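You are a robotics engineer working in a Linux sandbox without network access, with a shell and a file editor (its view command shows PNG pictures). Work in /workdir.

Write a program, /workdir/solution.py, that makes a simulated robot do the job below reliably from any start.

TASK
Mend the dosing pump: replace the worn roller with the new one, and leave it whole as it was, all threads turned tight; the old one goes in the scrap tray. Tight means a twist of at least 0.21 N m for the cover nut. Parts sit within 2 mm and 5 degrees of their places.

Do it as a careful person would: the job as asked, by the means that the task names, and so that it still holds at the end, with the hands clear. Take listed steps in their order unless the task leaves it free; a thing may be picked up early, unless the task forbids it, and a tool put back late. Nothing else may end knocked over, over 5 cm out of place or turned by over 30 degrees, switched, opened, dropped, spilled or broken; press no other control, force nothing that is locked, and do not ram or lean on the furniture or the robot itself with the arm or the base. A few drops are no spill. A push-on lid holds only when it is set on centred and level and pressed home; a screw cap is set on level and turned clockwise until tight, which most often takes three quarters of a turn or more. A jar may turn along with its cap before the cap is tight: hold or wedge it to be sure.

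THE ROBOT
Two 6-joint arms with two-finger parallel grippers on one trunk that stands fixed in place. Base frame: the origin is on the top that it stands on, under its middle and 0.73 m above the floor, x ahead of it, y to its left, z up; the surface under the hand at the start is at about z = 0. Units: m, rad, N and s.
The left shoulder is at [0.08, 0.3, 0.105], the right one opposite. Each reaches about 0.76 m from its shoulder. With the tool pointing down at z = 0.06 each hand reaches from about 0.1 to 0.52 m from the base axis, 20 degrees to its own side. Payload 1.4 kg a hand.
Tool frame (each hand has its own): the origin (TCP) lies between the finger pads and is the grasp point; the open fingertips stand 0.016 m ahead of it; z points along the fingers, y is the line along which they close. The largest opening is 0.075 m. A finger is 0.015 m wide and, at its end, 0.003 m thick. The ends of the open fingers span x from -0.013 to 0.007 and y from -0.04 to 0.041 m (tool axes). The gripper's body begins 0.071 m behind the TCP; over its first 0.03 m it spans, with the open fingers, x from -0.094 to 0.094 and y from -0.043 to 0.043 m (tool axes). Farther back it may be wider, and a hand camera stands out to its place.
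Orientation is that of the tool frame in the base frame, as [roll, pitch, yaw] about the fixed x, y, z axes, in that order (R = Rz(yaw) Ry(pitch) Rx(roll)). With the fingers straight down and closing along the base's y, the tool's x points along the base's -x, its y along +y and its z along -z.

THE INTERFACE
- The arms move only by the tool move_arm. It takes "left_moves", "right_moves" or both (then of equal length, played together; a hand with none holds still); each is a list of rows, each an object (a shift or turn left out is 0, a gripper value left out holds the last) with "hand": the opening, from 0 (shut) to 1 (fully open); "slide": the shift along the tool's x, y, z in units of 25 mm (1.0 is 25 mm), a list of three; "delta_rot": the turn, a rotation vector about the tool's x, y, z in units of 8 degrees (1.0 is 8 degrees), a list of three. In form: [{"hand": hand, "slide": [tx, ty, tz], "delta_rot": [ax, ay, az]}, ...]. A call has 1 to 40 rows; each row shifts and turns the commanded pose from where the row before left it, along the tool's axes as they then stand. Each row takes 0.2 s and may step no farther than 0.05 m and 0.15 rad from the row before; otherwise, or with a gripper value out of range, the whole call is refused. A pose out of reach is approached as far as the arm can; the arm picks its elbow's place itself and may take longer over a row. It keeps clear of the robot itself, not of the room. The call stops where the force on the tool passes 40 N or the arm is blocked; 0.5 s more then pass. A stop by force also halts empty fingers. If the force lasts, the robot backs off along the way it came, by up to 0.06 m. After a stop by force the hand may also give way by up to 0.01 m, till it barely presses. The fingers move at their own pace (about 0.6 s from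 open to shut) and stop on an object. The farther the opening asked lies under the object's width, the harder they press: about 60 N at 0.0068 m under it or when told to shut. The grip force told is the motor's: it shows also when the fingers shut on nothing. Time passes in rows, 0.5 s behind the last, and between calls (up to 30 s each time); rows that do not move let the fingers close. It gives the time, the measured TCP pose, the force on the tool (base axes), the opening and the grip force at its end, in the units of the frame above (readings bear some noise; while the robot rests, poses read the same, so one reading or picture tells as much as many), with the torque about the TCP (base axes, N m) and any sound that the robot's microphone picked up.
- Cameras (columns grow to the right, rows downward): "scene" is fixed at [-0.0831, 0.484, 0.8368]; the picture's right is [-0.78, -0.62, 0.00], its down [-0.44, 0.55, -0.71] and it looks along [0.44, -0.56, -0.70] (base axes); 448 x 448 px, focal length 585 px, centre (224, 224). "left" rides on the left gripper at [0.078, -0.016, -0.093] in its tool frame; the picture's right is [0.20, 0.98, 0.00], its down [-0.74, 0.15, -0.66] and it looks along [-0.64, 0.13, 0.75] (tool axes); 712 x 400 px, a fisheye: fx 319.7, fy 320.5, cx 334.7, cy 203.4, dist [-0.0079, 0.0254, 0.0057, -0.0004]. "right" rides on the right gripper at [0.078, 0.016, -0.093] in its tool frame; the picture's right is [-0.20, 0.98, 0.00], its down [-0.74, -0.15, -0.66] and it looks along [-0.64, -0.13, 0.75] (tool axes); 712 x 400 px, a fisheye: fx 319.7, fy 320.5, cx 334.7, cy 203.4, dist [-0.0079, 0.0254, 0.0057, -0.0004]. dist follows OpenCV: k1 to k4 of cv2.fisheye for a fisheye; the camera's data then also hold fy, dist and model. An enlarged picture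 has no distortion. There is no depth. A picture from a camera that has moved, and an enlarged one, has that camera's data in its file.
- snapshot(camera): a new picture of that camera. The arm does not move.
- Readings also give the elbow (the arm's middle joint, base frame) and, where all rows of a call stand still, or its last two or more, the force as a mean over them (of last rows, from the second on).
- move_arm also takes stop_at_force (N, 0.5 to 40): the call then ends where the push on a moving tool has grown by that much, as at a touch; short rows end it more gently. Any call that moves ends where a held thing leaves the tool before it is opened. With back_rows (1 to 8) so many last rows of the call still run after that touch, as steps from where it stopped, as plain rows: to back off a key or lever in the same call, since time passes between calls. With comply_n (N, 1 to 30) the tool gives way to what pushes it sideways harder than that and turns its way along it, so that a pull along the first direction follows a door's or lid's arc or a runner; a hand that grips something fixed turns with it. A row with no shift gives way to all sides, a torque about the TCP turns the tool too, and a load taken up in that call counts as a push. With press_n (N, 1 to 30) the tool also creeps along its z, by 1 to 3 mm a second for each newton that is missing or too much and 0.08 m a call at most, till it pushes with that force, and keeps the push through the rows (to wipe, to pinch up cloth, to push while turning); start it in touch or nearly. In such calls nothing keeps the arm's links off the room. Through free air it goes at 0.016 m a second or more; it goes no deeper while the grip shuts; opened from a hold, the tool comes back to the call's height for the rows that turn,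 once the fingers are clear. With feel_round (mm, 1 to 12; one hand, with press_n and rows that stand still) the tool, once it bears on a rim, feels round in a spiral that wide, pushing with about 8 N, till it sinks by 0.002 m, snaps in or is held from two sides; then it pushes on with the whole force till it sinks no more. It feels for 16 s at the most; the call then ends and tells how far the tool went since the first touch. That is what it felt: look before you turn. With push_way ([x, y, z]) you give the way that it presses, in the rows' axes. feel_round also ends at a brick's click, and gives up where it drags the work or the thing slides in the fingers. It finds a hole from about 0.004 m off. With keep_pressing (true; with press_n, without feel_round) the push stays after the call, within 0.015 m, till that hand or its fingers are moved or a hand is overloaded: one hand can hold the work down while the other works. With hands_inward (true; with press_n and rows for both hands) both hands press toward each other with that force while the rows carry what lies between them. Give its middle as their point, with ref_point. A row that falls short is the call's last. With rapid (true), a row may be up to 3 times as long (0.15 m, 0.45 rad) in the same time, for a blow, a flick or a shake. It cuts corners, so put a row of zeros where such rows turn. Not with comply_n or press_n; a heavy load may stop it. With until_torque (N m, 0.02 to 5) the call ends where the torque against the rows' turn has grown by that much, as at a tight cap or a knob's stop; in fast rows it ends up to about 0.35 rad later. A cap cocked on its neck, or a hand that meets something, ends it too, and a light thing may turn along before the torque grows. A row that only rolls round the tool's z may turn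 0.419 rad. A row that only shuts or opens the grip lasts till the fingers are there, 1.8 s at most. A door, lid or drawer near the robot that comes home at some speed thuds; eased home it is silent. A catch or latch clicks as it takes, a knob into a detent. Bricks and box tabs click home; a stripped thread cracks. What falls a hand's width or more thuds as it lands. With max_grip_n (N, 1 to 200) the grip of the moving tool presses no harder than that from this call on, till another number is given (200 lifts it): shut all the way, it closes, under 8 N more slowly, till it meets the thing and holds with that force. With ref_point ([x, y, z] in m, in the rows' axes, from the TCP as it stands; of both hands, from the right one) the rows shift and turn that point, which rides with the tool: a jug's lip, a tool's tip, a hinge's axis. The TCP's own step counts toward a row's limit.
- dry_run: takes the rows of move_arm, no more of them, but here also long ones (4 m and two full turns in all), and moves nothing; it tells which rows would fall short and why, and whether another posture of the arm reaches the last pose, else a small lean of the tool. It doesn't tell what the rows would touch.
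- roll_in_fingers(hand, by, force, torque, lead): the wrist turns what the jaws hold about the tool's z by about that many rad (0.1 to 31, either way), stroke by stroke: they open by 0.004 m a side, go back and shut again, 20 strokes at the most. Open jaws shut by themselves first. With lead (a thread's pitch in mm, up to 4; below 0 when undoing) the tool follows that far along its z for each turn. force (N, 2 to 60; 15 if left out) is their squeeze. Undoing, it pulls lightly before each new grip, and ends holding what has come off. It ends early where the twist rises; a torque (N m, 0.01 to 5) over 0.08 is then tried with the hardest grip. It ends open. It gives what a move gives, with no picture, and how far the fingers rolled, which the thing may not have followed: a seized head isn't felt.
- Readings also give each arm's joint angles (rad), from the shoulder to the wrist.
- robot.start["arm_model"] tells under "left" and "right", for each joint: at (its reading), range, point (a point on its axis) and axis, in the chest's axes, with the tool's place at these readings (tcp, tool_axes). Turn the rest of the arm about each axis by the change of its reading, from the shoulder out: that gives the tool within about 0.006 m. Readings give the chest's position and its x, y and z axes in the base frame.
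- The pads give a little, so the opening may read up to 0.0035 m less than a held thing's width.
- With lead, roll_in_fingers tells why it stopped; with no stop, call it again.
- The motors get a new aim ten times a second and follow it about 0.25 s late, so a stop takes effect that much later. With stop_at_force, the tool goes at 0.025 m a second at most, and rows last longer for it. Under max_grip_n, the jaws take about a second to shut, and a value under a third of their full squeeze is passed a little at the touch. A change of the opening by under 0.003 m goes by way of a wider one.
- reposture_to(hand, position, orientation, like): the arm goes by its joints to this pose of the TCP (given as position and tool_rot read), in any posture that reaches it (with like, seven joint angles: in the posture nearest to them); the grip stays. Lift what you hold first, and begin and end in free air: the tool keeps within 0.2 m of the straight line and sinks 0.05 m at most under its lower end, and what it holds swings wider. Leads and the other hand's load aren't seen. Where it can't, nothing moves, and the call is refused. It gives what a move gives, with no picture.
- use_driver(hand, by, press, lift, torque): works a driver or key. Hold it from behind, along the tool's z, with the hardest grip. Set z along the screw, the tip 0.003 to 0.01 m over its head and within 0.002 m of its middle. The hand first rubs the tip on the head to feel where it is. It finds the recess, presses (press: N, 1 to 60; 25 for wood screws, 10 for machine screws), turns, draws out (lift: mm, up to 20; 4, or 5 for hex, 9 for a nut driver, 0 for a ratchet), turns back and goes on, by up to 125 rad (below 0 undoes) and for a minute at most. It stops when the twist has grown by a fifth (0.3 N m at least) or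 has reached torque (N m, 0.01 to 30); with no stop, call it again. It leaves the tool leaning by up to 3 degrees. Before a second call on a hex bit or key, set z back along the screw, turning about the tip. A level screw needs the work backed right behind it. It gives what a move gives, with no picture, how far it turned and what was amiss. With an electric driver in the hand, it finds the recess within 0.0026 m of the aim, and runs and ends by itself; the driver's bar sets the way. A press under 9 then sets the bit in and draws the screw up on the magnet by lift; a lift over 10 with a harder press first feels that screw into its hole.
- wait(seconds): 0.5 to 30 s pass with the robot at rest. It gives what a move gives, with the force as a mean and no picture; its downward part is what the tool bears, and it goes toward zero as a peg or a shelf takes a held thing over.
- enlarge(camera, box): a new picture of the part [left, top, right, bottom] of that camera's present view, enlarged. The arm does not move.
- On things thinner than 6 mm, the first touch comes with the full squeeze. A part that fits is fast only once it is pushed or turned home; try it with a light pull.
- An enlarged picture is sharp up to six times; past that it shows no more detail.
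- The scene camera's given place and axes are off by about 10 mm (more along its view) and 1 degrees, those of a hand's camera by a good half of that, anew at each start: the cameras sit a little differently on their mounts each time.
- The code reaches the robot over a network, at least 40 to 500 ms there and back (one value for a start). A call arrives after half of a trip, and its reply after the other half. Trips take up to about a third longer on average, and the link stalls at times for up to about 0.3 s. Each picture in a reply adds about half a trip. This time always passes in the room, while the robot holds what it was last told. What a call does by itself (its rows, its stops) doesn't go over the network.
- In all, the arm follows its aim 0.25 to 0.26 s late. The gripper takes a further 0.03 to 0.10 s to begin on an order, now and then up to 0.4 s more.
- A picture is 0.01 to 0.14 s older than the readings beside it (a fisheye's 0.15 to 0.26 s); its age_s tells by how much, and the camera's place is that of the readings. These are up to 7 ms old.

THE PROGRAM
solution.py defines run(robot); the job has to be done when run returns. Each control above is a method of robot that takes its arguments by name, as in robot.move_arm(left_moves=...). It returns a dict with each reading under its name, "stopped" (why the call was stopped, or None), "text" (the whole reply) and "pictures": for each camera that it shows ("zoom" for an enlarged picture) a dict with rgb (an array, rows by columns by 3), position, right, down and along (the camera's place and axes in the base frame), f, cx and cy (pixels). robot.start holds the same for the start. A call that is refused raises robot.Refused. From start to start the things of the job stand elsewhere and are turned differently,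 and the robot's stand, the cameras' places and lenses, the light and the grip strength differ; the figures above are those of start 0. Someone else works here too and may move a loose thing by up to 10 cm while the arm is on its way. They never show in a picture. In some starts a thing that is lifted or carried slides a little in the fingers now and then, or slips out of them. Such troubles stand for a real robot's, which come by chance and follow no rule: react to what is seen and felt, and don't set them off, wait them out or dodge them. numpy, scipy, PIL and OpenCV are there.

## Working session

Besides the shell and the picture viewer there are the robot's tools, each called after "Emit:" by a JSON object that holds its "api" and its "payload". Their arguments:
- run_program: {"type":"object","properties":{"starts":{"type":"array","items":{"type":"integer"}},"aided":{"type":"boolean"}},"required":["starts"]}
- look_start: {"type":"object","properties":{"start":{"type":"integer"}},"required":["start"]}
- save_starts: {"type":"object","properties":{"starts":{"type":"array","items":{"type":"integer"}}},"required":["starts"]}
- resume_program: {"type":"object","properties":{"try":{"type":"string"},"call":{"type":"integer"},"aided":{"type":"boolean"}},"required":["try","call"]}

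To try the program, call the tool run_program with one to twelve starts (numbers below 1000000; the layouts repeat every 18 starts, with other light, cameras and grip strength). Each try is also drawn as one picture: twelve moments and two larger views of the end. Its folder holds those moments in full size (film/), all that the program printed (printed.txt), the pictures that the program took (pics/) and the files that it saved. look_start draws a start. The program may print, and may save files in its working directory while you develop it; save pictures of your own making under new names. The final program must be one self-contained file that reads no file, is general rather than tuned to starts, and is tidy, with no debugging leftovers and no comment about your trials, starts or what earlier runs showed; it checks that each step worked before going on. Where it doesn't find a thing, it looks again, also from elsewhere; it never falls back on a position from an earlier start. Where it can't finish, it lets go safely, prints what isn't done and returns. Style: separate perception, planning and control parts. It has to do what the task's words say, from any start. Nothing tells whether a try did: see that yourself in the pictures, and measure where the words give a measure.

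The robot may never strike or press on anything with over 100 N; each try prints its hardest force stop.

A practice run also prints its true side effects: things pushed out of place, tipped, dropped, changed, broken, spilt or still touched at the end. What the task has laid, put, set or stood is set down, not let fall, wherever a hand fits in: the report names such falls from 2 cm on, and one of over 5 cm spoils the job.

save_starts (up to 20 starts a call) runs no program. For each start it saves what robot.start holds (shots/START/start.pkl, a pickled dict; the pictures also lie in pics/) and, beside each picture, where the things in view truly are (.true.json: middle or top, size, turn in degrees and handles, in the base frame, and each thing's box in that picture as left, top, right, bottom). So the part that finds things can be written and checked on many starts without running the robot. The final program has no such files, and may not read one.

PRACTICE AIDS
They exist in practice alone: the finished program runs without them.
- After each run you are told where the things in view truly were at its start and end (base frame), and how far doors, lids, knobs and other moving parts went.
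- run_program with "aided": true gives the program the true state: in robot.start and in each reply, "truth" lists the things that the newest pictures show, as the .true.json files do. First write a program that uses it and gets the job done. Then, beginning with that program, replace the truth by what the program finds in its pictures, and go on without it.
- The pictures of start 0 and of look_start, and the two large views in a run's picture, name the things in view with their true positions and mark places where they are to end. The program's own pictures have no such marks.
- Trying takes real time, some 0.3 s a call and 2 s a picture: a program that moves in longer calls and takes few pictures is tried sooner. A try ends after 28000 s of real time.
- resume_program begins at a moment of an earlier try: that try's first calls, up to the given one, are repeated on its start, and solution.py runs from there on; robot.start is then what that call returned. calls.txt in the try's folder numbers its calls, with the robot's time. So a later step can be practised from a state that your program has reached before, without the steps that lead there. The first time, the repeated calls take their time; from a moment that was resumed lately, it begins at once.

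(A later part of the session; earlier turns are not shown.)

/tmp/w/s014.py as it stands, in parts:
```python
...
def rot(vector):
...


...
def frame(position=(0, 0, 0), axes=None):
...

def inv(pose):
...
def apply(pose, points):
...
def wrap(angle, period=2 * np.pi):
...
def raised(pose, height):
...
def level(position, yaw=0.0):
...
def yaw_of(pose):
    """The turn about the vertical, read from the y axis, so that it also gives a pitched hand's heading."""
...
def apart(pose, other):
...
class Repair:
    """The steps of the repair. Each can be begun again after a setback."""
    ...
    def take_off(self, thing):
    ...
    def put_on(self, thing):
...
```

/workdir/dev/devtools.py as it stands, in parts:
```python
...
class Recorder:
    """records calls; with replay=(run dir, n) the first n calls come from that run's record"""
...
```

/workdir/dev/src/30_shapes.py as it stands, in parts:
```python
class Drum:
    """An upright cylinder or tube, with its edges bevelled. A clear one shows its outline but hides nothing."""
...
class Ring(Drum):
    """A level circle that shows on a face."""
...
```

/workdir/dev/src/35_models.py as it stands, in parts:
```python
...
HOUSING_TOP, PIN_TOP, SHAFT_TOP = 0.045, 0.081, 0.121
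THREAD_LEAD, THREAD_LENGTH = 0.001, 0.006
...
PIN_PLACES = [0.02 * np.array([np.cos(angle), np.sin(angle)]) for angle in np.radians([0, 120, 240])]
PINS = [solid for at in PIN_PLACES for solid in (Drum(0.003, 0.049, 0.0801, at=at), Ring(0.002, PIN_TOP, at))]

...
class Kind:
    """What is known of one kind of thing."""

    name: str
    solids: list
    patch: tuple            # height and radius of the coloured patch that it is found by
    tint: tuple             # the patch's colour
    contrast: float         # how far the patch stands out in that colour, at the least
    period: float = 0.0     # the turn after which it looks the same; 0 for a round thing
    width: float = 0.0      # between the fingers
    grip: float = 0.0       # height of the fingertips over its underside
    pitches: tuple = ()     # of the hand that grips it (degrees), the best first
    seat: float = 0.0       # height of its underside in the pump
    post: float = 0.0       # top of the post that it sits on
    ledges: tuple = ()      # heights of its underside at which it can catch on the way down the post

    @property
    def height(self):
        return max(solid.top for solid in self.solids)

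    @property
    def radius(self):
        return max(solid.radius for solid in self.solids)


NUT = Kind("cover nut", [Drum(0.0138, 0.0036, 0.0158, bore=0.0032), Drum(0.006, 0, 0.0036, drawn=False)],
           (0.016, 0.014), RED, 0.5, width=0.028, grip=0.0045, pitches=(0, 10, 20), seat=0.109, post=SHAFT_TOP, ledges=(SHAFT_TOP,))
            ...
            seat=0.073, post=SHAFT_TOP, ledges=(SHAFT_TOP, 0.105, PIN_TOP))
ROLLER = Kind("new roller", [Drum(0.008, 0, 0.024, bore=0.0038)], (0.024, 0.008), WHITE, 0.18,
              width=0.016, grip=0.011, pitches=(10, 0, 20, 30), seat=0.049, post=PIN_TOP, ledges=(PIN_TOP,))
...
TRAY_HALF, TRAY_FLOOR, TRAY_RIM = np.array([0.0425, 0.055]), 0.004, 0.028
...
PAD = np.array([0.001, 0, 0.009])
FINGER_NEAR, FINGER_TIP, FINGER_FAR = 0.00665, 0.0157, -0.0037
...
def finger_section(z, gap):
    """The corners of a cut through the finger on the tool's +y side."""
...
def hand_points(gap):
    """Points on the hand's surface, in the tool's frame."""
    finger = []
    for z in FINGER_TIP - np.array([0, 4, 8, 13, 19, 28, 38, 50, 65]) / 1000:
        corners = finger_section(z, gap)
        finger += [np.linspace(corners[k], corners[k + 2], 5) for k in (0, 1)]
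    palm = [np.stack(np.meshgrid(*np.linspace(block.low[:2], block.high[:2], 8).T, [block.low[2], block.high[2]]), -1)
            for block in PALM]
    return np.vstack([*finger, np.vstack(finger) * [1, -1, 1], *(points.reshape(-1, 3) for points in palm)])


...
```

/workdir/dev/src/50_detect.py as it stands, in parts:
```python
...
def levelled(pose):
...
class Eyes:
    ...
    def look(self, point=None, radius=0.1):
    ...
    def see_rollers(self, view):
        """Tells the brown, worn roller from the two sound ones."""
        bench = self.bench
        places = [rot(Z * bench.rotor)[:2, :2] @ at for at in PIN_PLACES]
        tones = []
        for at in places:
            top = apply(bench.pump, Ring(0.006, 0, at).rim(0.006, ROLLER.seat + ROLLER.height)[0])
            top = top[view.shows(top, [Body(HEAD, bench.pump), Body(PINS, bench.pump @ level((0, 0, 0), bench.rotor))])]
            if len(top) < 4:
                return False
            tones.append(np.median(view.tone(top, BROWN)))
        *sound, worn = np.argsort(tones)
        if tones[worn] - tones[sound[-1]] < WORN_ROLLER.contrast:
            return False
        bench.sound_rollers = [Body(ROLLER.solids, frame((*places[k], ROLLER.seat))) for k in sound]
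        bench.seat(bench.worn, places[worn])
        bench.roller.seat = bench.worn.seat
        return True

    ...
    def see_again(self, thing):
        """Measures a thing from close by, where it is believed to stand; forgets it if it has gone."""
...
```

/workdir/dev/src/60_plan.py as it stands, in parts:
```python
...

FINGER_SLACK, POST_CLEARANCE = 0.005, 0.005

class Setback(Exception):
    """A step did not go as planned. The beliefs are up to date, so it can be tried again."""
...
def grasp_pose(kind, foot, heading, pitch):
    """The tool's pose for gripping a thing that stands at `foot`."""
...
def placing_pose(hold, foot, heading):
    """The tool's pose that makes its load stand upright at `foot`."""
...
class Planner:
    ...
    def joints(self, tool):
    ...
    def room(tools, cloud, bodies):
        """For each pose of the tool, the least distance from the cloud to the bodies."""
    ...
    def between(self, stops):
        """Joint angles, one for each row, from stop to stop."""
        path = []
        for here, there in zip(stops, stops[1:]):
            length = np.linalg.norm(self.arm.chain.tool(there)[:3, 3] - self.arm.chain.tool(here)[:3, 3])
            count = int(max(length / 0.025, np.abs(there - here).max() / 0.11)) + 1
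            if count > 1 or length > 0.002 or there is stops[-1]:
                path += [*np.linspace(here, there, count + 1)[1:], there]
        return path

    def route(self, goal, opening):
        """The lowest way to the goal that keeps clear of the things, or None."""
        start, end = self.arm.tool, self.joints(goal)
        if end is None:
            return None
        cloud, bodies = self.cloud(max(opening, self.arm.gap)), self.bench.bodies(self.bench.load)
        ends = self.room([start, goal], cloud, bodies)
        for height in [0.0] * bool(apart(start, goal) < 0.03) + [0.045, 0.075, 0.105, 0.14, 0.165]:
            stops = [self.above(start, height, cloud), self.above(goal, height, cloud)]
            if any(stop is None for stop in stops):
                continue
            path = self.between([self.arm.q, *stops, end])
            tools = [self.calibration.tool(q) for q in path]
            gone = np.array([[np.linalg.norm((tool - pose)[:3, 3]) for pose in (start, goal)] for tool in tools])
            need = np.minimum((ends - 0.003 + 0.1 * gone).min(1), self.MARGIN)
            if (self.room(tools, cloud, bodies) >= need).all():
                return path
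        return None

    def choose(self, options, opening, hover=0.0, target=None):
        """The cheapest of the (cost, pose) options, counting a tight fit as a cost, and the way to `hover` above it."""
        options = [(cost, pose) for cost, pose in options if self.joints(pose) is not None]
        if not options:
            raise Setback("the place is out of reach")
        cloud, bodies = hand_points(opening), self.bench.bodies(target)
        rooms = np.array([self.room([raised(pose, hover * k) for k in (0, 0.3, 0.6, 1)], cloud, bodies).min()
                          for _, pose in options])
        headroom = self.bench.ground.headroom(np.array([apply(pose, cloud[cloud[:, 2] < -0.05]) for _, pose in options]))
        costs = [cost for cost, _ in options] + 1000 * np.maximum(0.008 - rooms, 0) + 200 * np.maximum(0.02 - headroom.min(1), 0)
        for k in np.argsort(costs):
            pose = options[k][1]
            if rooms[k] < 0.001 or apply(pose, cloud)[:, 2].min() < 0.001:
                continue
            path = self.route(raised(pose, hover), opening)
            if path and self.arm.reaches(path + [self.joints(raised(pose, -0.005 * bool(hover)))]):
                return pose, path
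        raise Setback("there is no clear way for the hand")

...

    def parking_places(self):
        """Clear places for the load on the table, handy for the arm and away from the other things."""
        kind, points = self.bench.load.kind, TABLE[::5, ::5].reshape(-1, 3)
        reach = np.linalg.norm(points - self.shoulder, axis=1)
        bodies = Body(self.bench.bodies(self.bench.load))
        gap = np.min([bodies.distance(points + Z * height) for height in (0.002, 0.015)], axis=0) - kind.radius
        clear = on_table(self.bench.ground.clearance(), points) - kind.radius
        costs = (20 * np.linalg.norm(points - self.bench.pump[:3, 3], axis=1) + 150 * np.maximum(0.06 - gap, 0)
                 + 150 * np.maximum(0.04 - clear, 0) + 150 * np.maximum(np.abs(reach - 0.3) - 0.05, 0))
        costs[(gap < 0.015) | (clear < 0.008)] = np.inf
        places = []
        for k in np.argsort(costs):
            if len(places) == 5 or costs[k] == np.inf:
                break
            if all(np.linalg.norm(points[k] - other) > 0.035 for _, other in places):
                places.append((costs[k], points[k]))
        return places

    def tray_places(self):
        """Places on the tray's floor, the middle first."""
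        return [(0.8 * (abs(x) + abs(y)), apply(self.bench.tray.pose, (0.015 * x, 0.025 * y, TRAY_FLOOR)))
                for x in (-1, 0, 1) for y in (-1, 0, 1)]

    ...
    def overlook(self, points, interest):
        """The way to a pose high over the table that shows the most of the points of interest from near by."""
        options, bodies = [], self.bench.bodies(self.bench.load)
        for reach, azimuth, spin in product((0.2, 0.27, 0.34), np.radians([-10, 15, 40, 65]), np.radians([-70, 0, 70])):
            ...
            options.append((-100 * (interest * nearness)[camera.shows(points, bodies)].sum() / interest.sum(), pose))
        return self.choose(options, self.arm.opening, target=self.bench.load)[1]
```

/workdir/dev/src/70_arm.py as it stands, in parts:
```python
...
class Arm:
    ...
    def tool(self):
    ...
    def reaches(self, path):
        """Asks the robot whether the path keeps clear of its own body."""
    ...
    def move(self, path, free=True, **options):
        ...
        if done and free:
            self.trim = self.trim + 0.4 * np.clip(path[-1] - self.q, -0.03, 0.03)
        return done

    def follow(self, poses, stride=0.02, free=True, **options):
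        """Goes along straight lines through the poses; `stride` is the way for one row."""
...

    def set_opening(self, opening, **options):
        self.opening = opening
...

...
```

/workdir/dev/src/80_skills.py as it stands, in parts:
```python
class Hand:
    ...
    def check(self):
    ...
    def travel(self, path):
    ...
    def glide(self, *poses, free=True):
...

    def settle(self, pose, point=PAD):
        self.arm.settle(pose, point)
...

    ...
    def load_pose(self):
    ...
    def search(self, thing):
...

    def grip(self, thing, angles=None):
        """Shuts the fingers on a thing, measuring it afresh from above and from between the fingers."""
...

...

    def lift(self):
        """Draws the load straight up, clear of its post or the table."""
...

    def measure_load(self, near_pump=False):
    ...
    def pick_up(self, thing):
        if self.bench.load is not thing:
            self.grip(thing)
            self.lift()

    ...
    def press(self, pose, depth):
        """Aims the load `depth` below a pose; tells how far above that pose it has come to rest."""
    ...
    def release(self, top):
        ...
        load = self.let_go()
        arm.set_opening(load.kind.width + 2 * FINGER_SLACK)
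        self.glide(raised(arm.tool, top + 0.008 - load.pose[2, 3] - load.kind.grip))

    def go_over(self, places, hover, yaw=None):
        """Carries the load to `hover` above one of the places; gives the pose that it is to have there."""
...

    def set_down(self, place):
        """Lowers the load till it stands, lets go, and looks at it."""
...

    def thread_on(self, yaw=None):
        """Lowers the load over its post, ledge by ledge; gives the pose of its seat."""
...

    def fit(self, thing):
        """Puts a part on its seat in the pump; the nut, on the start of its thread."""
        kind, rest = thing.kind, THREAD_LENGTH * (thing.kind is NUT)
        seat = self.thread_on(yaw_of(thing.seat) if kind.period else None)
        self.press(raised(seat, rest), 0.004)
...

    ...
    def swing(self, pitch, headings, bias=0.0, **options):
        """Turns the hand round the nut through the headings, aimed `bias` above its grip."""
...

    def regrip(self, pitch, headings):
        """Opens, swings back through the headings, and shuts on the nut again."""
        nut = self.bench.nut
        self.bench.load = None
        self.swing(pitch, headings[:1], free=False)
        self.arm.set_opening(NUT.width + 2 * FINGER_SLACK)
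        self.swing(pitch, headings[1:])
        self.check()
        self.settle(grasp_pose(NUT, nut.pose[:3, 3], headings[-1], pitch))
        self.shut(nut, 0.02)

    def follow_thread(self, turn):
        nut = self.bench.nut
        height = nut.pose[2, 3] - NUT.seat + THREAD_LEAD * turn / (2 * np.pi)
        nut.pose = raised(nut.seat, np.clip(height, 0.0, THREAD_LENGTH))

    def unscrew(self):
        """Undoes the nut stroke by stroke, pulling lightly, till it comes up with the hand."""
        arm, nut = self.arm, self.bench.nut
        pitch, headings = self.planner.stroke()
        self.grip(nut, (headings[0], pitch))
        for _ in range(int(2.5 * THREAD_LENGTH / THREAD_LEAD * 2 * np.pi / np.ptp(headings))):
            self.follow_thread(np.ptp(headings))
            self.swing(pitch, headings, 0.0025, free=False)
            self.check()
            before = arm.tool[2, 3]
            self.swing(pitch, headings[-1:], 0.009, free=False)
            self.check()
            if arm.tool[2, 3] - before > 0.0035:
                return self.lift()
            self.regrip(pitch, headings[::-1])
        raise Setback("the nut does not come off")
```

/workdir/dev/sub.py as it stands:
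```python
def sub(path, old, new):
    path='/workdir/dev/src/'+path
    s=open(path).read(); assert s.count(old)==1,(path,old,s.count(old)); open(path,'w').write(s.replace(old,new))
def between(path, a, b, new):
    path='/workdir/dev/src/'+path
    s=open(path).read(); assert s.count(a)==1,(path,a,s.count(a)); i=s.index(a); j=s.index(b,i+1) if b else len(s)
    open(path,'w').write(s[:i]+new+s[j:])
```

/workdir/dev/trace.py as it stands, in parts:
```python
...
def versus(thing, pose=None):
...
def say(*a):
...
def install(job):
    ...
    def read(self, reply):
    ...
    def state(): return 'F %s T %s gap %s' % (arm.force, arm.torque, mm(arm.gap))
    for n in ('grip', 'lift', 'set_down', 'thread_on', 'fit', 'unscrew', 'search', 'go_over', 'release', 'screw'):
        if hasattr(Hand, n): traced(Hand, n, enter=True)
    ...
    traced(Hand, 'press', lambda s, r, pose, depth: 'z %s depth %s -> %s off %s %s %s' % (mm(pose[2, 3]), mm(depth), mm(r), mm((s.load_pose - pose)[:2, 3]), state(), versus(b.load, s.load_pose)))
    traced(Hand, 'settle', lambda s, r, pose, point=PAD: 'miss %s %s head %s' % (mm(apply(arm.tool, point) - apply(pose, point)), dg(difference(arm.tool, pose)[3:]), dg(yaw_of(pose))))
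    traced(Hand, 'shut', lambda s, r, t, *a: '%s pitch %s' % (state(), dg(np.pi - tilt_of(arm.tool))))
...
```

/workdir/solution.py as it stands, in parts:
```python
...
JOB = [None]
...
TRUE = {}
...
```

```bash
cd /workdir/dev; python3 - <<'E'
from sub import *
sub('35_models.py','Drum(0.0138, 0.0036, 0.0158, bore=0.0032), Drum(0.006, 0, 0.0036, drawn=False)','Drum(0.0138, 0.003, 0.016, bore=0.00325, bevel=0.0005), Drum(0.006, 0, 0.003, drawn=False)')
sub('35_models.py','Drum(0.008, 0, 0.024, bore=0.0038)','Drum(0.008, 0, 0.024, bore=0.00325, bevel=0.00045)')
sub('35_models.py','Ring(0.002, PIN_TOP, at)','Ring(0.002, PIN_TOP, at)')
between('35_models.py','    finger = []\n','    palm =','''    finger = []
    for z in FINGER_TIP - np.r_[0:45:3, 45:70:6] / 1000:
        corners = finger_section(z, gap)
        finger += [np.linspace(corners[k], corners[k + 2], 12) for k in (0, 1)]
''')
sub('50_detect.py','bench.seat(bench.worn, places[worn])','bench.seat(bench.worn, places[worn], bench.rotor)')
sub('60_plan.py','path += [*np.linspace(here, there, count + 1)[1:], there]','path += [*np.linspace(here, there, count + 1)[1:], there, there]')
sub('60_plan.py','[0.045, 0.075, 0.105, 0.14, 0.165]','[0.07, 0.105, 0.14, 0.165]')
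between('60_plan.py','    def choose(','    def parking_places','''    def choose(self, options, gaps, hover=0.0, target=None):
        """The cheapest of the (cost, pose) options, counting a tight fit as a cost, and the way to above it.

        The way ends `hover` above the pose, or higher if the fingers have little room there.
        """
        options = [(cost, pose) for cost, pose in options if self.joints(pose) is not None]
        if not options:
            raise Setback("the place is out of reach")
        cloud, bodies = np.vstack([hand_points(gap) for gap in gaps]), self.bench.bodies(target)
        rooms = np.array([self.room([raised(pose, hover * k) for k in (0, 0.4, 1)], cloud, bodies).min()
                          for _, pose in options])
        headroom = self.bench.ground.headroom(np.array([apply(pose, cloud[cloud[:, 2] < -0.05]) for _, pose in options]))
        costs = [cost for cost, _ in options] + 1000 * np.maximum(0.008 - rooms, 0) + 200 * np.maximum(0.02 - headroom.min(1), 0)
        for k in np.argsort(costs):
            pose = options[k][1]
            if rooms[k] < 0.001 or apply(pose, cloud)[:, 2].min() < 0.001:
                continue
            stops = [raised(pose, hover + extra) for extra in np.arange(0, 0.04, 0.005)]
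            path = self.route(stops[np.argmax(self.room(stops, cloud, bodies) > 0.007)], max(gaps))
            if path and self.arm.reaches(path + [self.joints(raised(pose, -0.005 * bool(hover)))]):
                return pose, path
        raise Setback("there is no clear way for the hand")

    def headings(self, point, anchor, step):
        """Headings for the hand at a point that lie a whole number of steps from the anchor, with their costs."""
        azimuth = self.azimuth(point)
        turns = wrap(anchor - azimuth + np.arange(0, 2 * np.pi - 1e-6, step or np.pi / 12))
        return [(4 * abs(turn), azimuth + turn) for turn in turns if abs(turn) < 2.0]

    def grasp(self, thing, pitches):
        """A pose for gripping a thing, and the way to above it."""
        kind, foot = thing.kind, thing.pose[:3, 3]
        top = max(kind.post if thing.seated else 0.0, foot[2] + kind.height)
        hover = max(top + 0.008 - foot[2] - kind.grip, 0.0 if thing.seated else 0.03)
        # In line with a pin, the fingers stand between the disc's pins, or on either side of the shaft.
        options = [(cost + 2 * rank, grasp_pose(kind, foot, heading, np.radians(pitch)))
                   for rank, pitch in enumerate(pitches)
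                   for cost, heading in self.headings(foot, yaw_of(thing.pose), kind.period / 2)]
        if thing.seated:
            options = [(cost, pose) for cost, pose in options
                       if self.joints(raised(pose, kind.post + POST_CLEARANCE - foot[2])) is not None]
        return self.choose(options, kind.gaps, hover, thing)

    def stroke(self):
        """The pitch and the headings, in the order that undoes it, for the longest stroke round the nut."""
        seat = self.bench.nut.seat[:3, 3]
        for half, pitch in product(np.radians([100, 80, 60, 40]), np.radians([0, 5, 10, 15])):
            headings = self.azimuth(seat) + np.linspace(-half, half, int(half / 0.06))
            poses = [grasp_pose(NUT, seat + 0.011 * Z, heading, pitch) for heading in headings]
            if all(self.joints(pose) is not None for pose in [*poses, raised(poses[0], 0.01), raised(poses[-1], 0.01)]):
                return pitch, headings
        raise Setback("the nut is out of reach")

    def placing(self, places, hover):
        """A pose that stands the load at one of the (cost, pose) places, and the way to above it."""
        kind, hold = self.bench.load.kind, self.bench.hold
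        turn = yaw_of(placing_pose(hold, np.zeros(3), 0.0) @ hold) if kind.period else 0.0
        options = [(cost + extra, placing_pose(hold, place[:3, 3], heading)) for cost, place in places
                   for extra, heading in self.headings(place[:3, 3], yaw_of(place) - turn, kind.period)]
        return self.choose(options, kind.gaps, hover, self.bench.load)

''')
sub('60_plan.py','''            if all(np.linalg.norm(points[k] - other) > 0.035 for _, other in places):
                places.append((costs[k], points[k]))
        return places''','''            if all(np.linalg.norm(points[k] - other[:3, 3]) > 0.035 for _, other in places):
                places.append((costs[k], level(points[k], self.azimuth(points[k]) + turn)))
        return places''')
sub('60_plan.py','''        places = []
        for k in np.argsort(costs):''','''        places, turn = [], yaw_of(self.arm.tool @ self.bench.hold) - yaw_of(self.arm.tool)
        for k in np.argsort(costs):''')
sub('60_plan.py','apply(self.bench.tray.pose, (0.015 * x, 0.025 * y, TRAY_FLOOR)))','self.bench.tray.pose @ frame((0.015 * x, 0.025 * y, TRAY_FLOOR)))')
sub('60_plan.py','self.choose(options, self.arm.opening, target=self.bench.load)[1]','self.choose(options, [max(self.arm.opening, self.arm.gap)], target=self.bench.load)[1]')
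sub('60_plan.py','FINGER_SLACK, POST_CLEARANCE = 0.005, 0.005','POST_CLEARANCE = 0.007')
sub('35_models.py','''    @property
    def height(self):''','''    @property
    def gaps(self):
        """The fingers' opening while they hold it, and while they pass it."""
        return self.width - 0.0015, self.width + 0.01

    @property
    def height(self):''')
sub('70_arm.py','self.trim = self.trim + 0.4 * np.clip(path[-1] - self.q, -0.03, 0.03)','self.trim = np.clip(self.trim + 0.4 * (path[-1] - self.q), -0.03, 0.03)')
between('70_arm.py','    def settle(','    def set_opening','''    def settle(self, pose, point, within):
        """Works the tool onto a pose nearby, till the given point of it is there; gives what is left."""
        for tries_left in range(5, -1, -1):
            miss = np.linalg.norm((apply(pose, point) - apply(self.tool, point)) * [1, 1, 0.5])
            if miss < within or not tries_left or not self.follow([pose]):
                return miss

''')
between('80_skills.py','    def settle(','    @property','''    def settle(self, pose, point=PAD, within=0.001):
        miss = self.arm.settle(pose, point, within)
        self.check()
        if miss > 0.004:
            self.arm.trim[:] = 0
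            raise Setback("something holds the hand off its place")

''')
between('80_skills.py','    def grip(','    def lift(','''    def reach_for(self, thing, pitches):
        """Brings the open fingers round a thing, measuring it afresh from above and from between them."""
        self.search(thing)
        pose, path = self.planner.grasp(thing, pitches)
        self.arm.opening = thing.kind.gaps[1]
        self.travel(path)
        hover = self.arm.tool[2, 3] - pose[2, 3]
        for height in (hover, 0.0):
            before = thing.pose
            if not self.eyes.see_again(thing) or apart(before, thing.pose) > 0.015:
                raise Setback(f"the {thing.kind.name} is not where it was")
            pose = thing.pose @ inv(before) @ pose
            self.settle(raised(pose, height), within=0.0025 if height else 0.001)
            if height:
                self.glide(pose)

    def shut(self, thing):
        arm, kind = self.arm, thing.kind
        arm.set_opening(0.0)
        if not -0.005 < arm.gap - kind.width < 0.002:
            arm.set_opening(max(arm.gap, kind.gaps[1]))
            raise Setback(f"the fingers missed the {kind.name}")
        self.bench.load, self.bench.hold = thing, inv(arm.tool) @ thing.pose
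        self.bench.hold[1, 3] = 0.0

''')
sub('80_skills.py','''            self.grip(thing)
            self.lift()''','''            self.reach_for(thing, thing.kind.pitches)
            self.shut(thing)
            self.lift()''')
sub('80_skills.py','arm.set_opening(load.kind.width + 2 * FINGER_SLACK)','arm.set_opening(load.kind.gaps[1])')
between('80_skills.py','    def go_over(','    def set_down','''    def go_over(self, places, hover):
        """Carries the load to above one of the places; gives the pose that it is to have there."""
        pose, path = self.planner.placing(places, hover)
        self.travel(path)
        return levelled(pose @ self.bench.hold)

''')
between('80_skills.py','    def thread_on(','    def fit(','''    def line_up(self, pose, within):
        """Looks at the load and the pump together, and works the load onto a pose."""
        self.measure_load(near_pump=True)
        self.settle(pose @ inv(self.bench.hold), self.bench.hold[:3, 3], within)

    def thread_on(self):
        """Lowers the load over its post, ledge by ledge; gives the pose of its seat."""
        load, kind = self.bench.load, self.bench.load.kind
        seat = self.go_over([(0, load.seat)], kind.post + POST_CLEARANCE - kind.seat)
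        self.line_up(raised(seat, self.load_pose[2, 3] - kind.seat), 0.0015)
        for ledge in kind.ledges:
            pose = raised(seat, ledge - kind.seat)
            for shift in ((0, 0), (0, 0), (1, 0), (-1, 0), (0, 1), (0, -1)):
                aim = frame(rot(Z * yaw_of(self.arm.tool)) @ (*shift, 0) * 0.0015) @ pose
                self.glide(raised(aim, 0.004) @ inv(self.bench.hold), free=ledge == kind.post)
                self.line_up(raised(aim, 0.003), 0.001)
                if self.press(aim, 0.008) < -0.004:
                    break
            else:
                raise Setback(f"the {kind.name} does not go on")
        return seat

''')
sub('80_skills.py','self.thread_on(yaw_of(thing.seat) if kind.period else None)','self.thread_on()')
between('80_skills.py','    def regrip(',None,'''    def regrip(self, pitch, headings):
        """Opens, swings back through the headings, and shuts on the nut."""
        nut = self.bench.nut
        if self.bench.load:
            self.bench.load = None
            self.swing(pitch, headings[:1], free=False)
            self.arm.set_opening(NUT.gaps[1])
        self.swing(pitch, headings[1:])
        self.check()
        self.settle(grasp_pose(NUT, nut.pose[:3, 3], headings[-1], pitch), within=0.0015)
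        self.shut(nut)

    def strokes(self, way):
        """Grips the nut for one stroke after another, and gives each stroke's pitch and headings."""
        nut = self.bench.nut
        pitch, headings = self.planner.stroke()
        headings = headings[::way]
        self.reach_for(nut, [np.degrees(pitch)])
        for _ in range(int(2.5 * THREAD_LENGTH / THREAD_LEAD * 2 * np.pi / np.ptp(headings))):
            now = np.abs(wrap(headings - yaw_of(self.arm.tool))).argmin()
            self.regrip(pitch, np.r_[yaw_of(self.arm.tool), headings[now::-1]])
            height = nut.pose[2, 3] - NUT.seat + way * THREAD_LEAD * np.ptp(headings) / (2 * np.pi)
            nut.pose = raised(nut.seat, np.clip(height, 0.0, THREAD_LENGTH))
            yield pitch, headings

    def unscrew(self):
        """Undoes the nut stroke by stroke, pulling lightly, till it comes up with the hand."""
        for pitch, headings in self.strokes(1):
            self.swing(pitch, headings, 0.0025, free=False)
            self.check()
            before = self.arm.tool[2, 3]
            self.swing(pitch, headings[-1:], 0.009, free=False)
            self.check()
            if self.arm.tool[2, 3] - before > 0.0035:
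                return self.lift()
        raise Setback("the nut does not come off")
''')
E
grep -n "FINGER_SLACK" src/*
python3 - <<'E'
s=open('/workdir/dev/trace.py').read()
s=s.replace("('grip', 'lift',","('reach_for', 'lift',").replace("lambda s, r, pose, point=PAD: 'miss","lambda s, r, pose, point=PAD, within=0: 'miss")
open('/workdir/dev/trace.py','w').write(s)
E
cat > exp7.py <<'E'
REPLAY = None
def run(robot):
    robot = Recorder(robot, REPLAY); job = Repair(robot); install(job); b = job.bench; h = job.hand; arm = job.arm
    steps = [job.find_pump, job.survey, job.take_off_nut, lambda: job.take_off(b.cover), job.take_off_disc, job.scrap_worn_roller,
             lambda: job.put_on(b.roller), lambda: job.put_on(b.disc), lambda: job.put_on(b.cover), lambda: job.put_on(b.nut)]
    for i, step in enumerate(steps):
        for k in range(3):
            say('STEP', i, time.process_time())
            try: step(); break
            except Setback as e: say('SETBACK', e)
        else: return
    nut = b.nut
    for k, (pitch, headings) in enumerate(h.strokes(-1)):
        ok = h.swing(pitch, headings, -0.001, free=False, until_torque=0.15)
        say('stroke', k, ok, arm.stopped, 'q', arm.q)
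        if not ok: break
    arm.robot.wait(seconds=1); say('wait', arm.robot.last['right_wrist_torque'])
    v = h.eyes.look(apply(b.pump, 0.075 * Z), 0.075); say(versus(nut))
E
python3 build.py devtools.py trace.py exp7.py
```

```text
(no output)
```

Emit:
{"api": "run_program", "payload": {"starts": [5,1], "aided": true}}

```text
start 5: the program ran to its end; ended at 686 s after 339 calls; force stops 0; side effects: rp nut is still touched; picture: runs/016_start5/film.png
truly, at the start (base frame, m): roller middle [0.251, 0.046, 0.012], turned 88.0 degrees; roller middle [0.345, -0.077, 0.061], turned -90.0 degrees; rotor disc middle [0.335, -0.06, 0.082], turned -90.0 degrees; pump cover middle [0.335, -0.06, 0.077], turned -90.0 degrees; cover nut middle [0.335, -0.06, 0.117], turned -90.0 degrees; worn roller middle [0.315, -0.06, 0.061], turned -90.0 degrees; scrap top [0.311, 0.159, 0.004], turned -80.0 degrees; assay plate middle [0.355, 0.265, 0.009], turned -90.0 degrees; waste cup middle [0.465, 0.27, 0.028], turned -90.0 degrees; dye vial middle [0.468, 0.34, 0.031], turned -90.0 degrees; plate cover middle [0.365, 0.352, 0.011], turned -90.0 degrees; swing arm middle [0.405, 0.45, 0.12], turned to 0.0 degrees (shut 0.0, open 90.0); plate gripper middle [0.235, 0.335, 0.062], turned 90.0 degrees; scrap tray middle [0.311, 0.159, 0.014], turned -80.0 degrees; pump leaflet middle [0.511, -0.113, 0.133], turned -93.0 degrees; deck leaflet middle [0.594, 0.582, 0.133], turned -90.0 degrees
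truly, at the end (base frame, m): roller middle [0.315, -0.06, 0.061], turned 25.0 degrees; roller middle [0.345, -0.077, 0.061], turned -90.0 degrees; rotor disc middle [0.335, -0.06, 0.082], turned -90.0 degrees; pump cover middle [0.335, -0.06, 0.077], turned -90.0 degrees; cover nut middle [0.335, -0.06, 0.123], turned 175.0 degrees; worn roller middle [0.288, 0.155, 0.016], turned -33.0 degrees; scrap top [0.311, 0.159, 0.004], turned -80.0 degrees; assay plate middle [0.355, 0.265, 0.009], turned -90.0 degrees; waste cup middle [0.465, 0.27, 0.028], turned -90.0 degrees; dye vial middle [0.468, 0.34, 0.031], turned -90.0 degrees; plate cover middle [0.365, 0.352, 0.011], turned -90.0 degrees; swing arm middle [0.405, 0.45, 0.12], turned to 0.0 degrees (shut 0.0, open 90.0); plate gripper middle [0.235, 0.335, 0.062], turned 90.0 degrees; pump leaflet middle [0.511, -0.113, 0.133], turned -93.0 degrees; scrap tray middle [0.311, 0.159, 0.014], turned -80.0 degrees; deck leaflet middle [0.594, 0.582, 0.133], turned -90.0 degrees
truly, parts that move: swing arm turns from 0 (shut) to 90 (open) degrees: 0 at the start, 0 to 0 on the way, 0 at the end

start 1: the program ran to its end; ended at 496 s after 240 calls; force stops 0; side effects: none; picture: runs/016_start1/film.png
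truly, at the start (base frame, m): roller middle [0.421, -0.074, 0.012], turned -43.0 degrees; roller middle [0.345, -0.077, 0.061], turned -90.0 degrees; roller middle [0.345, -0.043, 0.061], turned -90.0 degrees; rotor disc middle [0.335, -0.06, 0.082], turned -90.0 degrees; pump cover middle [0.335, -0.06, 0.077], turned -90.0 degrees; cover nut middle [0.335, -0.06, 0.117], turned -90.0 degrees; worn roller middle [0.315, -0.06, 0.061], turned -90.0 degrees; scrap top [0.378, 0.1, 0.004], turned -88.0 degrees; waste cup middle [0.465, 0.27, 0.028], turned -90.0 degrees; assay plate middle [0.355, 0.265, 0.009], turned -90.0 degrees; dye vial middle [0.468, 0.34, 0.031], turned -90.0 degrees; plate cover middle [0.365, 0.352, 0.011], turned -90.0 degrees; swing arm middle [0.405, 0.45, 0.12], turned to 0.0 degrees (shut 0.0, open 90.0); plate gripper middle [0.235, 0.335, 0.062], turned 90.0 degrees; scrap tray middle [0.378, 0.1, 0.014], turned -88.0 degrees; pump leaflet middle [0.556, 0.017, 0.133], turned -89.0 degrees
truly, at the end (base frame, m): roller middle [0.421, -0.074, 0.012], turned -43.0 degrees; roller middle [0.345, -0.077, 0.061], turned -90.0 degrees; roller middle [0.345, -0.043, 0.061], turned -90.0 degrees; rotor disc middle [0.188, -0.104, 0.009], turned -96.0 degrees; pump cover middle [0.334, -0.249, 0.032], turned -125.0 degrees; cover nut middle [0.189, -0.018, 0.008], turned 0.0 degrees; worn roller middle [0.377, 0.104, 0.016], turned -45.0 degrees; scrap top [0.378, 0.1, 0.004], turned -88.0 degrees; waste cup middle [0.465, 0.27, 0.028], turned -90.0 degrees; assay plate middle [0.355, 0.265, 0.009], turned -90.0 degrees; dye vial middle [0.468, 0.34, 0.031], turned -90.0 degrees; plate cover middle [0.365, 0.352, 0.011], turned -90.0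 degrees; swing arm middle [0.405, 0.45, 0.12], turned to 0.0 degrees (shut 0.0, open 90.0); pump leaflet middle [0.556, 0.017, 0.133], turned -89.0 degrees; plate gripper middle [0.235, 0.335, 0.062], turned 90.0 degrees; scrap tray middle [0.378, 0.1, 0.014], turned -88.0 degrees
truly, parts that move: swing arm turns from 0 (shut) to 90 (open) degrees: 0 at the start, 0 to 0 on the way, 0 at the end
```

```bash
cd /workdir; cut -c1-230 runs/016_start5/log.txt | sed -n '/STEP 6/,$p' | grep -v "see_pump True\|> "; echo; cut -c1-230 runs/016_start1/log.txt | sed -n '/STEP 6/,$p' | grep -v "see_pump True\|> "
```

```text
 196 STEP 6 21.440183119
 199  see_again new roller True score 0.93 n 97 moved [0.5 2.2 2.1] [0.3 0.  0. ] at [-84.9 107.8  14. ] yaw 2.3 tilt 0.0 | err [-0.9  1.8  2. ] true yaw 88.0 tilt 0
 202  settle miss [ 1.   1.  -1.3] [-0.1  0.1 -0.1] head 60.0
 204  see_again new roller True score 0.90 n 95 moved [-0.8  0.5 -0.3] [0.1 0.1 0. ] at [-85.8 108.2  13.7] yaw 2.3 tilt 0.0 | err [-1.8  2.2  1.7] true yaw 88.0 tilt 0
 205  settle miss [-0.4  0.3  1. ] [ 0.1 -0.   0.1] head 60.0
 206 shut new roller F [-0.3, -0.5, 2.4] T [-0.03 -0.06 -0.02] gap 13.9 pitch 10.0
 208  see_load True score 0.92 n 61 moved [-0.3 -0.  -0. ] [ 0.3  0.6 -0. ] at [-87.2 107.4  34.9] yaw 2.4 tilt 1.0 | err [-1.2  2.4  2.9] true yaw 87.0 tilt 1
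 211   see_load True score 0.92 n 60 moved [-0.6  0.   0.7] [-0.4 -0.4  0. ] at [-21.4  -1.1 108.1] yaw -59.8 tilt 1.0 | err [-0.4 -0.1  1.1] true yaw 25.0 tilt 1
 215   settle miss [-0.2 -1.2 -1.3] [-0.1  0.1 -0.1] head -2.3
 217   see_load True score 0.92 n 61 moved [ 0.4 -0.1 -0.7] [-0.2  0.5 -0. ] at [-20.5  -2.   94.9] yaw -60.2 tilt 0.9 | err [-0.5 -0.  -0.1] true yaw 24.0 tilt 1
 220   settle miss [-0.   0.9  0.9] [ 0.2 -0.1  0.1] head -2.3
 226  see_pump new roller True score 0.80 n 417 moved [-0.5  0.2  0. ] [-0.   0.   0.1]
 226  see_seated new roller -0.1 score 0.90 n 74 moved [-0.2 -0.  -0.1] [-0.  -0.1  0. ]
 226 STEP 7 24.718769153
 229  see_again rotor disc True score 0.87 n 168 moved [ 0.   0.4 -0.1] [-0.2  0.2  0.1] at [  -0.6 -267.8    8.2] yaw -6.3 tilt 0.0 | err [-2.6 -1.8 -0.8] true yaw -157.0 tilt 0
 231  settle miss [ 0.3 -1.6  1.3] [ 0.  -0.2 -0.2] head -8.6
 233  see_again rotor disc True score 0.88 n 155 moved [0.3 0.3 0. ] [-0.3  0.2  0.2] at [  -0.4 -267.5    8.2] yaw -6.1 tilt 0.0 | err [-2.4 -1.5 -0.8] true yaw -157.0 tilt 0
 236  settle miss [ 0.2  0.2 -0.7] [0.  0.  0.1] head -8.5
 237 shut rotor disc F [1.9, -0.7, 0.0] T [ 0.01  0.05 -0.04] gap 18.0 pitch 15.0
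 239  see_load True score 0.93 n 142 moved [-0.2 -0.   0.2] [-0.4  0.5 -0.7] at [  -1.4 -267.2   33.7] yaw -6.9 tilt 0.9 | err [-2.4 -1.2 -0.3] true yaw -157.0 tilt 0
 242   see_load True score 0.87 n 132 moved [ 0.1  0.  -0. ] [-0.2 -0.1 -0.4] at [ -3.3   4.3 130.7] yaw 59.8 tilt 0.7 | err [-0.3 -0.7 -0.3] true yaw -90.0 tilt 1
 245   settle miss [-0.4 -1.2  0.9] [-0.1  0.1 -0.3] head 58.9
 247   see_load True score 0.87 n 131 moved [-0. -0.  0.] [-0.1  0.  -0.1] at [  0.4  -0.5 133.5] yaw 60.2 tilt 0.0 | err [ 0.4 -0.5 -0.5] true yaw -90.0 tilt 0
 247   settle miss [ 0.3 -0.5  0.6] [ 0.  -0.   0.1] head 59.1
 250   see_load True score 0.88 n 133 moved [ 0.  0. -0.] [ 0.1 -0.  -0.1] at [ -0.7  -1.2 115.4] yaw 60.0 tilt 0.5 | err [ 0.3 -0.2 -0.6] true yaw -90.0 tilt 0
 253   settle miss [ 0.3  0.6 -1.1] [ 0.  -0.1  0.2] head 59.2
 256   see_load True score 0.88 n 126 moved [-0.1 -0.1  0.1] [-0.1  0.2 -0.2] at [-0.4 -0.6 94. ] yaw 60.0 tilt 0.3 | err [-0.4 -0.6  0. ] true yaw -90.0 tilt 0
 257   settle miss [-0.1  0.1 -0.1] [-0.  -0.  -0.2] head 59.4
 263  see_pump rotor disc True score 0.56 n 383 moved [-0.4  0.4 -0.1] [0.  0.1 0.1]
 263  see_seated rotor disc -0.3 score 0.92 n 169 moved [ 0.1 -0.  -0.3] [-0.1  0.1  0.4]
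 263 STEP 8 28.221578109
 266  see_again cover True score 0.83 n 194 moved [ 2.  -0.8  0. ] [ 0.5 -0.2 -0. ] at [-150.7   51.3   34.3] yaw 20.3 tilt 0.0 | err [1.3 1.3 2.3] true yaw -70.0 tilt 0
 267  settle miss [-1.3  1.5 -0. ] [-0.1  0.   0.2] head 63.0
 269  see_again cover True score 0.83 n 190 moved [-1.2  0.5 -0.2] [ 0.5 -0.1  0. ] at [-151.9   51.8   34.1] yaw 20.3 tilt 0.0 | err [0.1 1.8 2.1] true yaw -70.0 tilt 0
 270  settle miss [-0.4  0.7  0.7] [ 0.  -0.   0.1] head 63.0
 271 shut cover F [-1.0, -0.5, 1.0] T [-0.06 -0.07  0.02] gap 27.0 pitch 20.0
 273  see_load True score 0.74 n 165 moved [-0.3  0.4 -0. ] [ 0.7 -0.1 -0. ] at [-153.    51.5   57.6] yaw 20.4 tilt 0.3 | err [-1.   1.5  2.6] true yaw -70.0 tilt 0
 276   see_load True score 0.80 n 179 moved [ 0.  -0.   0.1] [ 0.  -0.1 -0. ] at [ -1.5  -5.1 155.9] yaw 0.0 tilt 0.9 | err [-0.5 -0.1 -0.1] true yaw -90.0 tilt 1
 279   settle miss [0.6 0.7 0.6] [ 0.2 -0.2 -0. ] head 42.7
 281   see_load True score 0.74 n 163 moved [ 0.1  0.1 -0. ] [ 0.1 -0.   0. ] at [ -1.6  -1.1 104.9] yaw -0.1 tilt 0.7 | err [-0.6 -0.1 -0.1] true yaw -90.0 tilt 1
 284   settle miss [ 0.5 -0.2 -0.9] [-0.1  0.  -0.1] head 42.7
 287   see_load True score 0.76 n 157 moved [-0.5 -0.1  0.1] [-0.1  0.3 -0. ] at [-2.1 -1.2 89.7] yaw -0.2 tilt 0.9 | err [-0.1 -0.2 -0.3] true yaw -90.0 tilt 1
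 289   settle miss [-0.2 -0.3 -0.9] [-0.1  0.1  0.1] head 42.7
 295  see_pump cover True score 0.70 n 420 moved [-0.5 -0.4 -0.3] [-0.1  0.1 -0. ]
 295  see_seated cover 0.3 score 0.87 n 187 moved [-0.4  0.1  0.3] [ 0.1 -0.1  0. ]
 295 STEP 9 31.90864364
 298  see_again cover nut True score 0.79 n 96 moved [-0.1 -0.4  0.3] [-0.  -0.1 -0. ] at [   1.4 -157.8    9.3] yaw 50.8 tilt 0.0 | err [-2.6  0.2  1.3] true yaw -131.0 tilt 0
 299  settle miss [-0.6 -0.3  1. ] [ 0.3  0.2 -0.2] head 18.5
 301  see_again cover nut True score 0.79 n 96 moved [-0.  -0.3 -0.6] [-0.1  0.1 -0. ] at [   1.4 -158.1    8.7] yaw 50.8 tilt 0.0 | err [-2.6 -0.1  0.7] true yaw -131.0 tilt 0
 303  settle miss [-0.3  0.1 -0.4] [0.  0.1 0.2] head 18.5
 304 shut cover nut F [-1.3, -1.2, 0.2] T [ 0.02  0.06 -0.05] gap 25.6 pitch 0.2
 306  see_load True score 0.99 n 77 moved [ 1.9  0.4 -1.2] [ 0.  -1.4  0. ] at [   2.8 -158.2   28.8] yaw 50.8 tilt 1.1 | err [-1.2 -1.2 -0.2] true yaw -131.0 tilt 0
 309   see_load True score 0.92 n 70 moved [-0.5  0.4 -0.9] [0.2 0.1 0. ] at [ -1.8   2.3 133.1] yaw 165.0 tilt 0.2 | err [0.2 0.3 0.1] true yaw -22.0 tilt 1
 312   settle miss [-0.2  1.   1.4] [ 0.  -0.1  0.2] head 132.7
 314   see_load True score 0.92 n 70 moved [ 0. -0. -0.] [-0.  -0.1  0. ] at [ -1.2  -0.6 131.2] yaw 164.8 tilt 0.4 | err [-0.2  0.4  0.2] true yaw -22.0 tilt 1
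 315   settle miss [-0.2 -0.5 -0.8] [-0.1  0.1 -0.2] head 132.7
 321  see_pump cover nut True score 0.66 n 486 moved [-0.  -0.6 -0.2] [-0.1  0.1 -0. ]
 321  see_seated cover nut 7.0 score 0.79 n 95 moved [ 0.5 -0.5  1. ] [ 0.2  0.1 -0. ]
 324  see_pump cover nut True score 0.69 n 500 moved [-0.2  0.1 -0. ] [ 0.  0. -0.]
 324  see_seated cover nut 6.8 score 0.80 n 99 moved [-0.4 -0.4  0.8] [ 0.1 -0.2 -0. ]
 324  see_again cover nut True  at [  0.   0. 123.] yaw 164.8 tilt 0.0 | err [0. 0. 0.] true yaw -22.0 tilt 0
 324  settle miss [ 1.  -0.9  0. ] [-0.6 -0.3 -0. ] head 42.4
 326  see_pump cover nut True score 0.71 n 516 moved [-0.1  0.4  0.3] [ 0.1 -0.   0. ]
 326  see_seated cover nut 6.5 score 0.72 n 92 moved [-0.3 -0.1  0.5] [ 0.2 -0.2  0. ]
 326  see_again cover nut True  at [  0.   0. 123.] yaw 164.8 tilt 0.0 | err [0. 0. 0.] true yaw -22.0 tilt 0
 328  settle miss [-0.2 -0.4  0.5] [0.  0.1 0. ] head 42.4
 329 swing bias 0.0 miss [-1.6 -0.4 -1.3] head 117.2 -0.3 F [3.2, 2.7, 2.4] T [-0.01 -0.04 -0.06] gap 38.0
 330 settle miss [-0.9  0.7  0.6] [ 0.1 -0.1  0.4] head 117.4
 331 shut cover nut F [-2.5, -2.0, 0.3] T [ 0.05 -0.02 -0.04] gap 26.5 pitch 10.1
 332 swing bias -1.0 miss [ 0.1 -0.8  0.2] head -42.0 0.5 F [2.4, 2.1, 2.5] T [-0.26  0.2   0.03] gap 26.5
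 332 stroke 0 True None q [0.6529 0.3695 1.3199 1.4301 1.716  1.392 ]
 333 swing bias 0.0 miss [-0.1 -0.4  0.2] head -42.0 0.0 F [-2.4, -0.4, -0.7] T [-0.27  0.08  0.04] gap 26.5
 335 swing bias 0.0 miss [ 1.  -0.5  0.7] head 117.2 -0.2 F [-1.9, -1.9, -2.2] T [-0.01 -0.1  -0.05] gap 38.5
 335 settle miss [ 1.  -0.5  0.7] [-0.  -0.  -0.2] head 117.4
 336 shut cover nut F [0.3, -0.4, -0.1] T [ 0.03 -0.05 -0.06] gap 26.1 pitch 10.0
 337    reply: stopped in row 4 (right hand): the torque grew by the amount asked; the commanded pose is now the measured one ['stopped in row 4 (right hand): the torque grew by the amount asked; the commanded pose is now the meas
 337 swing bias -1.0 miss [ 0.7 -0.9  0.6] head 114.5 157.1 F [-4.8, -2.9, 0.2] T [-0.27  0.28 -0.08] gap 26.1
 337 stroke 1 False stopped in row 4 (right hand): the torque grew by the amount asked; the commanded pose is now the measured one q [ 0.7262  0.3713  1.3185  1.4238  1.3705 -1.2638]
 338 wait [-0.08, 0.1, -0.05]
 339 at [  0.3  -0.  122.2] yaw -2.7 tilt 0.3 | err [ 0.3 -0.  -0.8] true yaw 175.0 tilt 0

 232 STEP 6 25.301635831
 235  see_again new roller True score 0.87 n 40 moved [ 0.2 -0.7  0.1] [-0.   0.1 -0. ] at [ 86.8 -14.4  11.9] yaw -2.2 tilt 0.0 | err [ 0.8 -0.4 -0.1] true yaw -43.0 tilt 0
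 238  settle miss [ 1.9  1.2 -0.8] [ 0.3 -0.2  0.3] head -0.0
 240  see_again new roller False no fit unknown true [ 86. -14.  12.] tilt 0
 240  ! the new roller is not where it was
 240 SETBACK the new roller is not where it was
 240 STEP 6 26.737891403
 240   ! there is no clear way for the hand
 240  ! there is no clear way for the hand
 240 SETBACK there is no clear way for the hand
 240 STEP 6 30.88748885
 240   ! there is no clear way for the hand
 240  ! there is no clear way for the hand
 240 SETBACK there is no clear way for the hand
```

```bash
cd /workdir/dev; cp ../solution.py /tmp/w/s016.py; cat > exp8_tail.py <<'E'
REPLAY = ('016_start5', 339)
run0 = run
def run(robot):
    run0(robot)
    job = JOB[0]; b = job.bench; h = job.hand; arm = job.arm; nut = b.nut
    pitch, headings = h.planner.stroke(); headings = headings[::-1]
    def look():
        v = h.eyes.look(apply(b.pump, 0.075 * Z), 0.075); say('truth', TRUE['cover nut']['centre'], TRUE['cover nut']['yaw'])
    for k in range(11):
        h.swing(pitch, headings, -0.001, free=False)
        nut.pose = raised(nut.pose, -np.ptp(headings) / 2 / np.pi * .001)
        h.regrip(pitch, headings[::-1])
    look()
    for k in range(3):
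        for i in range(2, len(headings), 2):
            h.swing(pitch, headings[i:i + 1], -0.001, free=False)
            if abs(arm.torque[2]) > .2:
                look(); return
        nut.pose = raised(nut.pose, -np.ptp(headings) / 2 / np.pi * .001)
        h.regrip(pitch, headings[::-1]); look()
E
cat /tmp/w/s016.py exp8_tail.py > ../solution.py
```

```text
(no output)
```

Emit:
{"api": "resume_program", "payload": {"try": "016_start5", "call": 339, "aided": true}}

```text
start 5: the program ran to its end; ended at 958 s after 104 calls; force stops 0; side effects: rp nut is still touched; picture: runs/017_start5/film.png
truly, at the start (base frame, m): roller middle [0.251, 0.046, 0.012], turned 88.0 degrees; roller middle [0.345, -0.077, 0.061], turned -90.0 degrees; rotor disc middle [0.335, -0.06, 0.082], turned -90.0 degrees; pump cover middle [0.335, -0.06, 0.077], turned -90.0 degrees; cover nut middle [0.335, -0.06, 0.117], turned -90.0 degrees; worn roller middle [0.315, -0.06, 0.061], turned -90.0 degrees; scrap top [0.311, 0.159, 0.004], turned -80.0 degrees; assay plate middle [0.355, 0.265, 0.009], turned -90.0 degrees; waste cup middle [0.465, 0.27, 0.028], turned -90.0 degrees; dye vial middle [0.468, 0.34, 0.031], turned -90.0 degrees; plate cover middle [0.365, 0.352, 0.011], turned -90.0 degrees; swing arm middle [0.405, 0.45, 0.12], turned to 0.0 degrees (shut 0.0, open 90.0); plate gripper middle [0.235, 0.335, 0.062], turned 90.0 degrees; scrap tray middle [0.311, 0.159, 0.014], turned -80.0 degrees; pump leaflet middle [0.511, -0.113, 0.133], turned -93.0 degrees; deck leaflet middle [0.594, 0.582, 0.133], turned -90.0 degrees
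truly, at the end (base frame, m): roller middle [0.315, -0.06, 0.061], turned 25.0 degrees; rotor disc middle [0.335, -0.06, 0.082], turned -90.0 degrees; pump cover middle [0.335, -0.06, 0.077], turned -90.0 degrees; cover nut middle [0.335, -0.06, 0.117], turned -45.0 degrees; worn roller middle [0.288, 0.155, 0.016], turned -33.0 degrees; scrap top [0.311, 0.159, 0.004], turned -80.0 degrees; assay plate middle [0.355, 0.265, 0.009], turned -90.0 degrees; waste cup middle [0.465, 0.27, 0.028], turned -90.0 degrees; dye vial middle [0.468, 0.34, 0.031], turned -90.0 degrees; plate cover middle [0.365, 0.352, 0.011], turned -90.0 degrees; swing arm middle [0.405, 0.45, 0.12], turned to 0.0 degrees (shut 0.0, open 90.0); plate gripper middle [0.235, 0.335, 0.062], turned 90.0 degrees; pump leaflet middle [0.511, -0.113, 0.133], turned -93.0 degrees; scrap tray middle [0.311, 0.159, 0.014], turned -80.0 degrees; deck leaflet middle [0.594, 0.582, 0.133], turned -90.0 degrees
truly, parts that move: swing arm turns from 0 (shut) to 90 (open) degrees: 0 at the start, 0 to 0 on the way, 0 at the end
```

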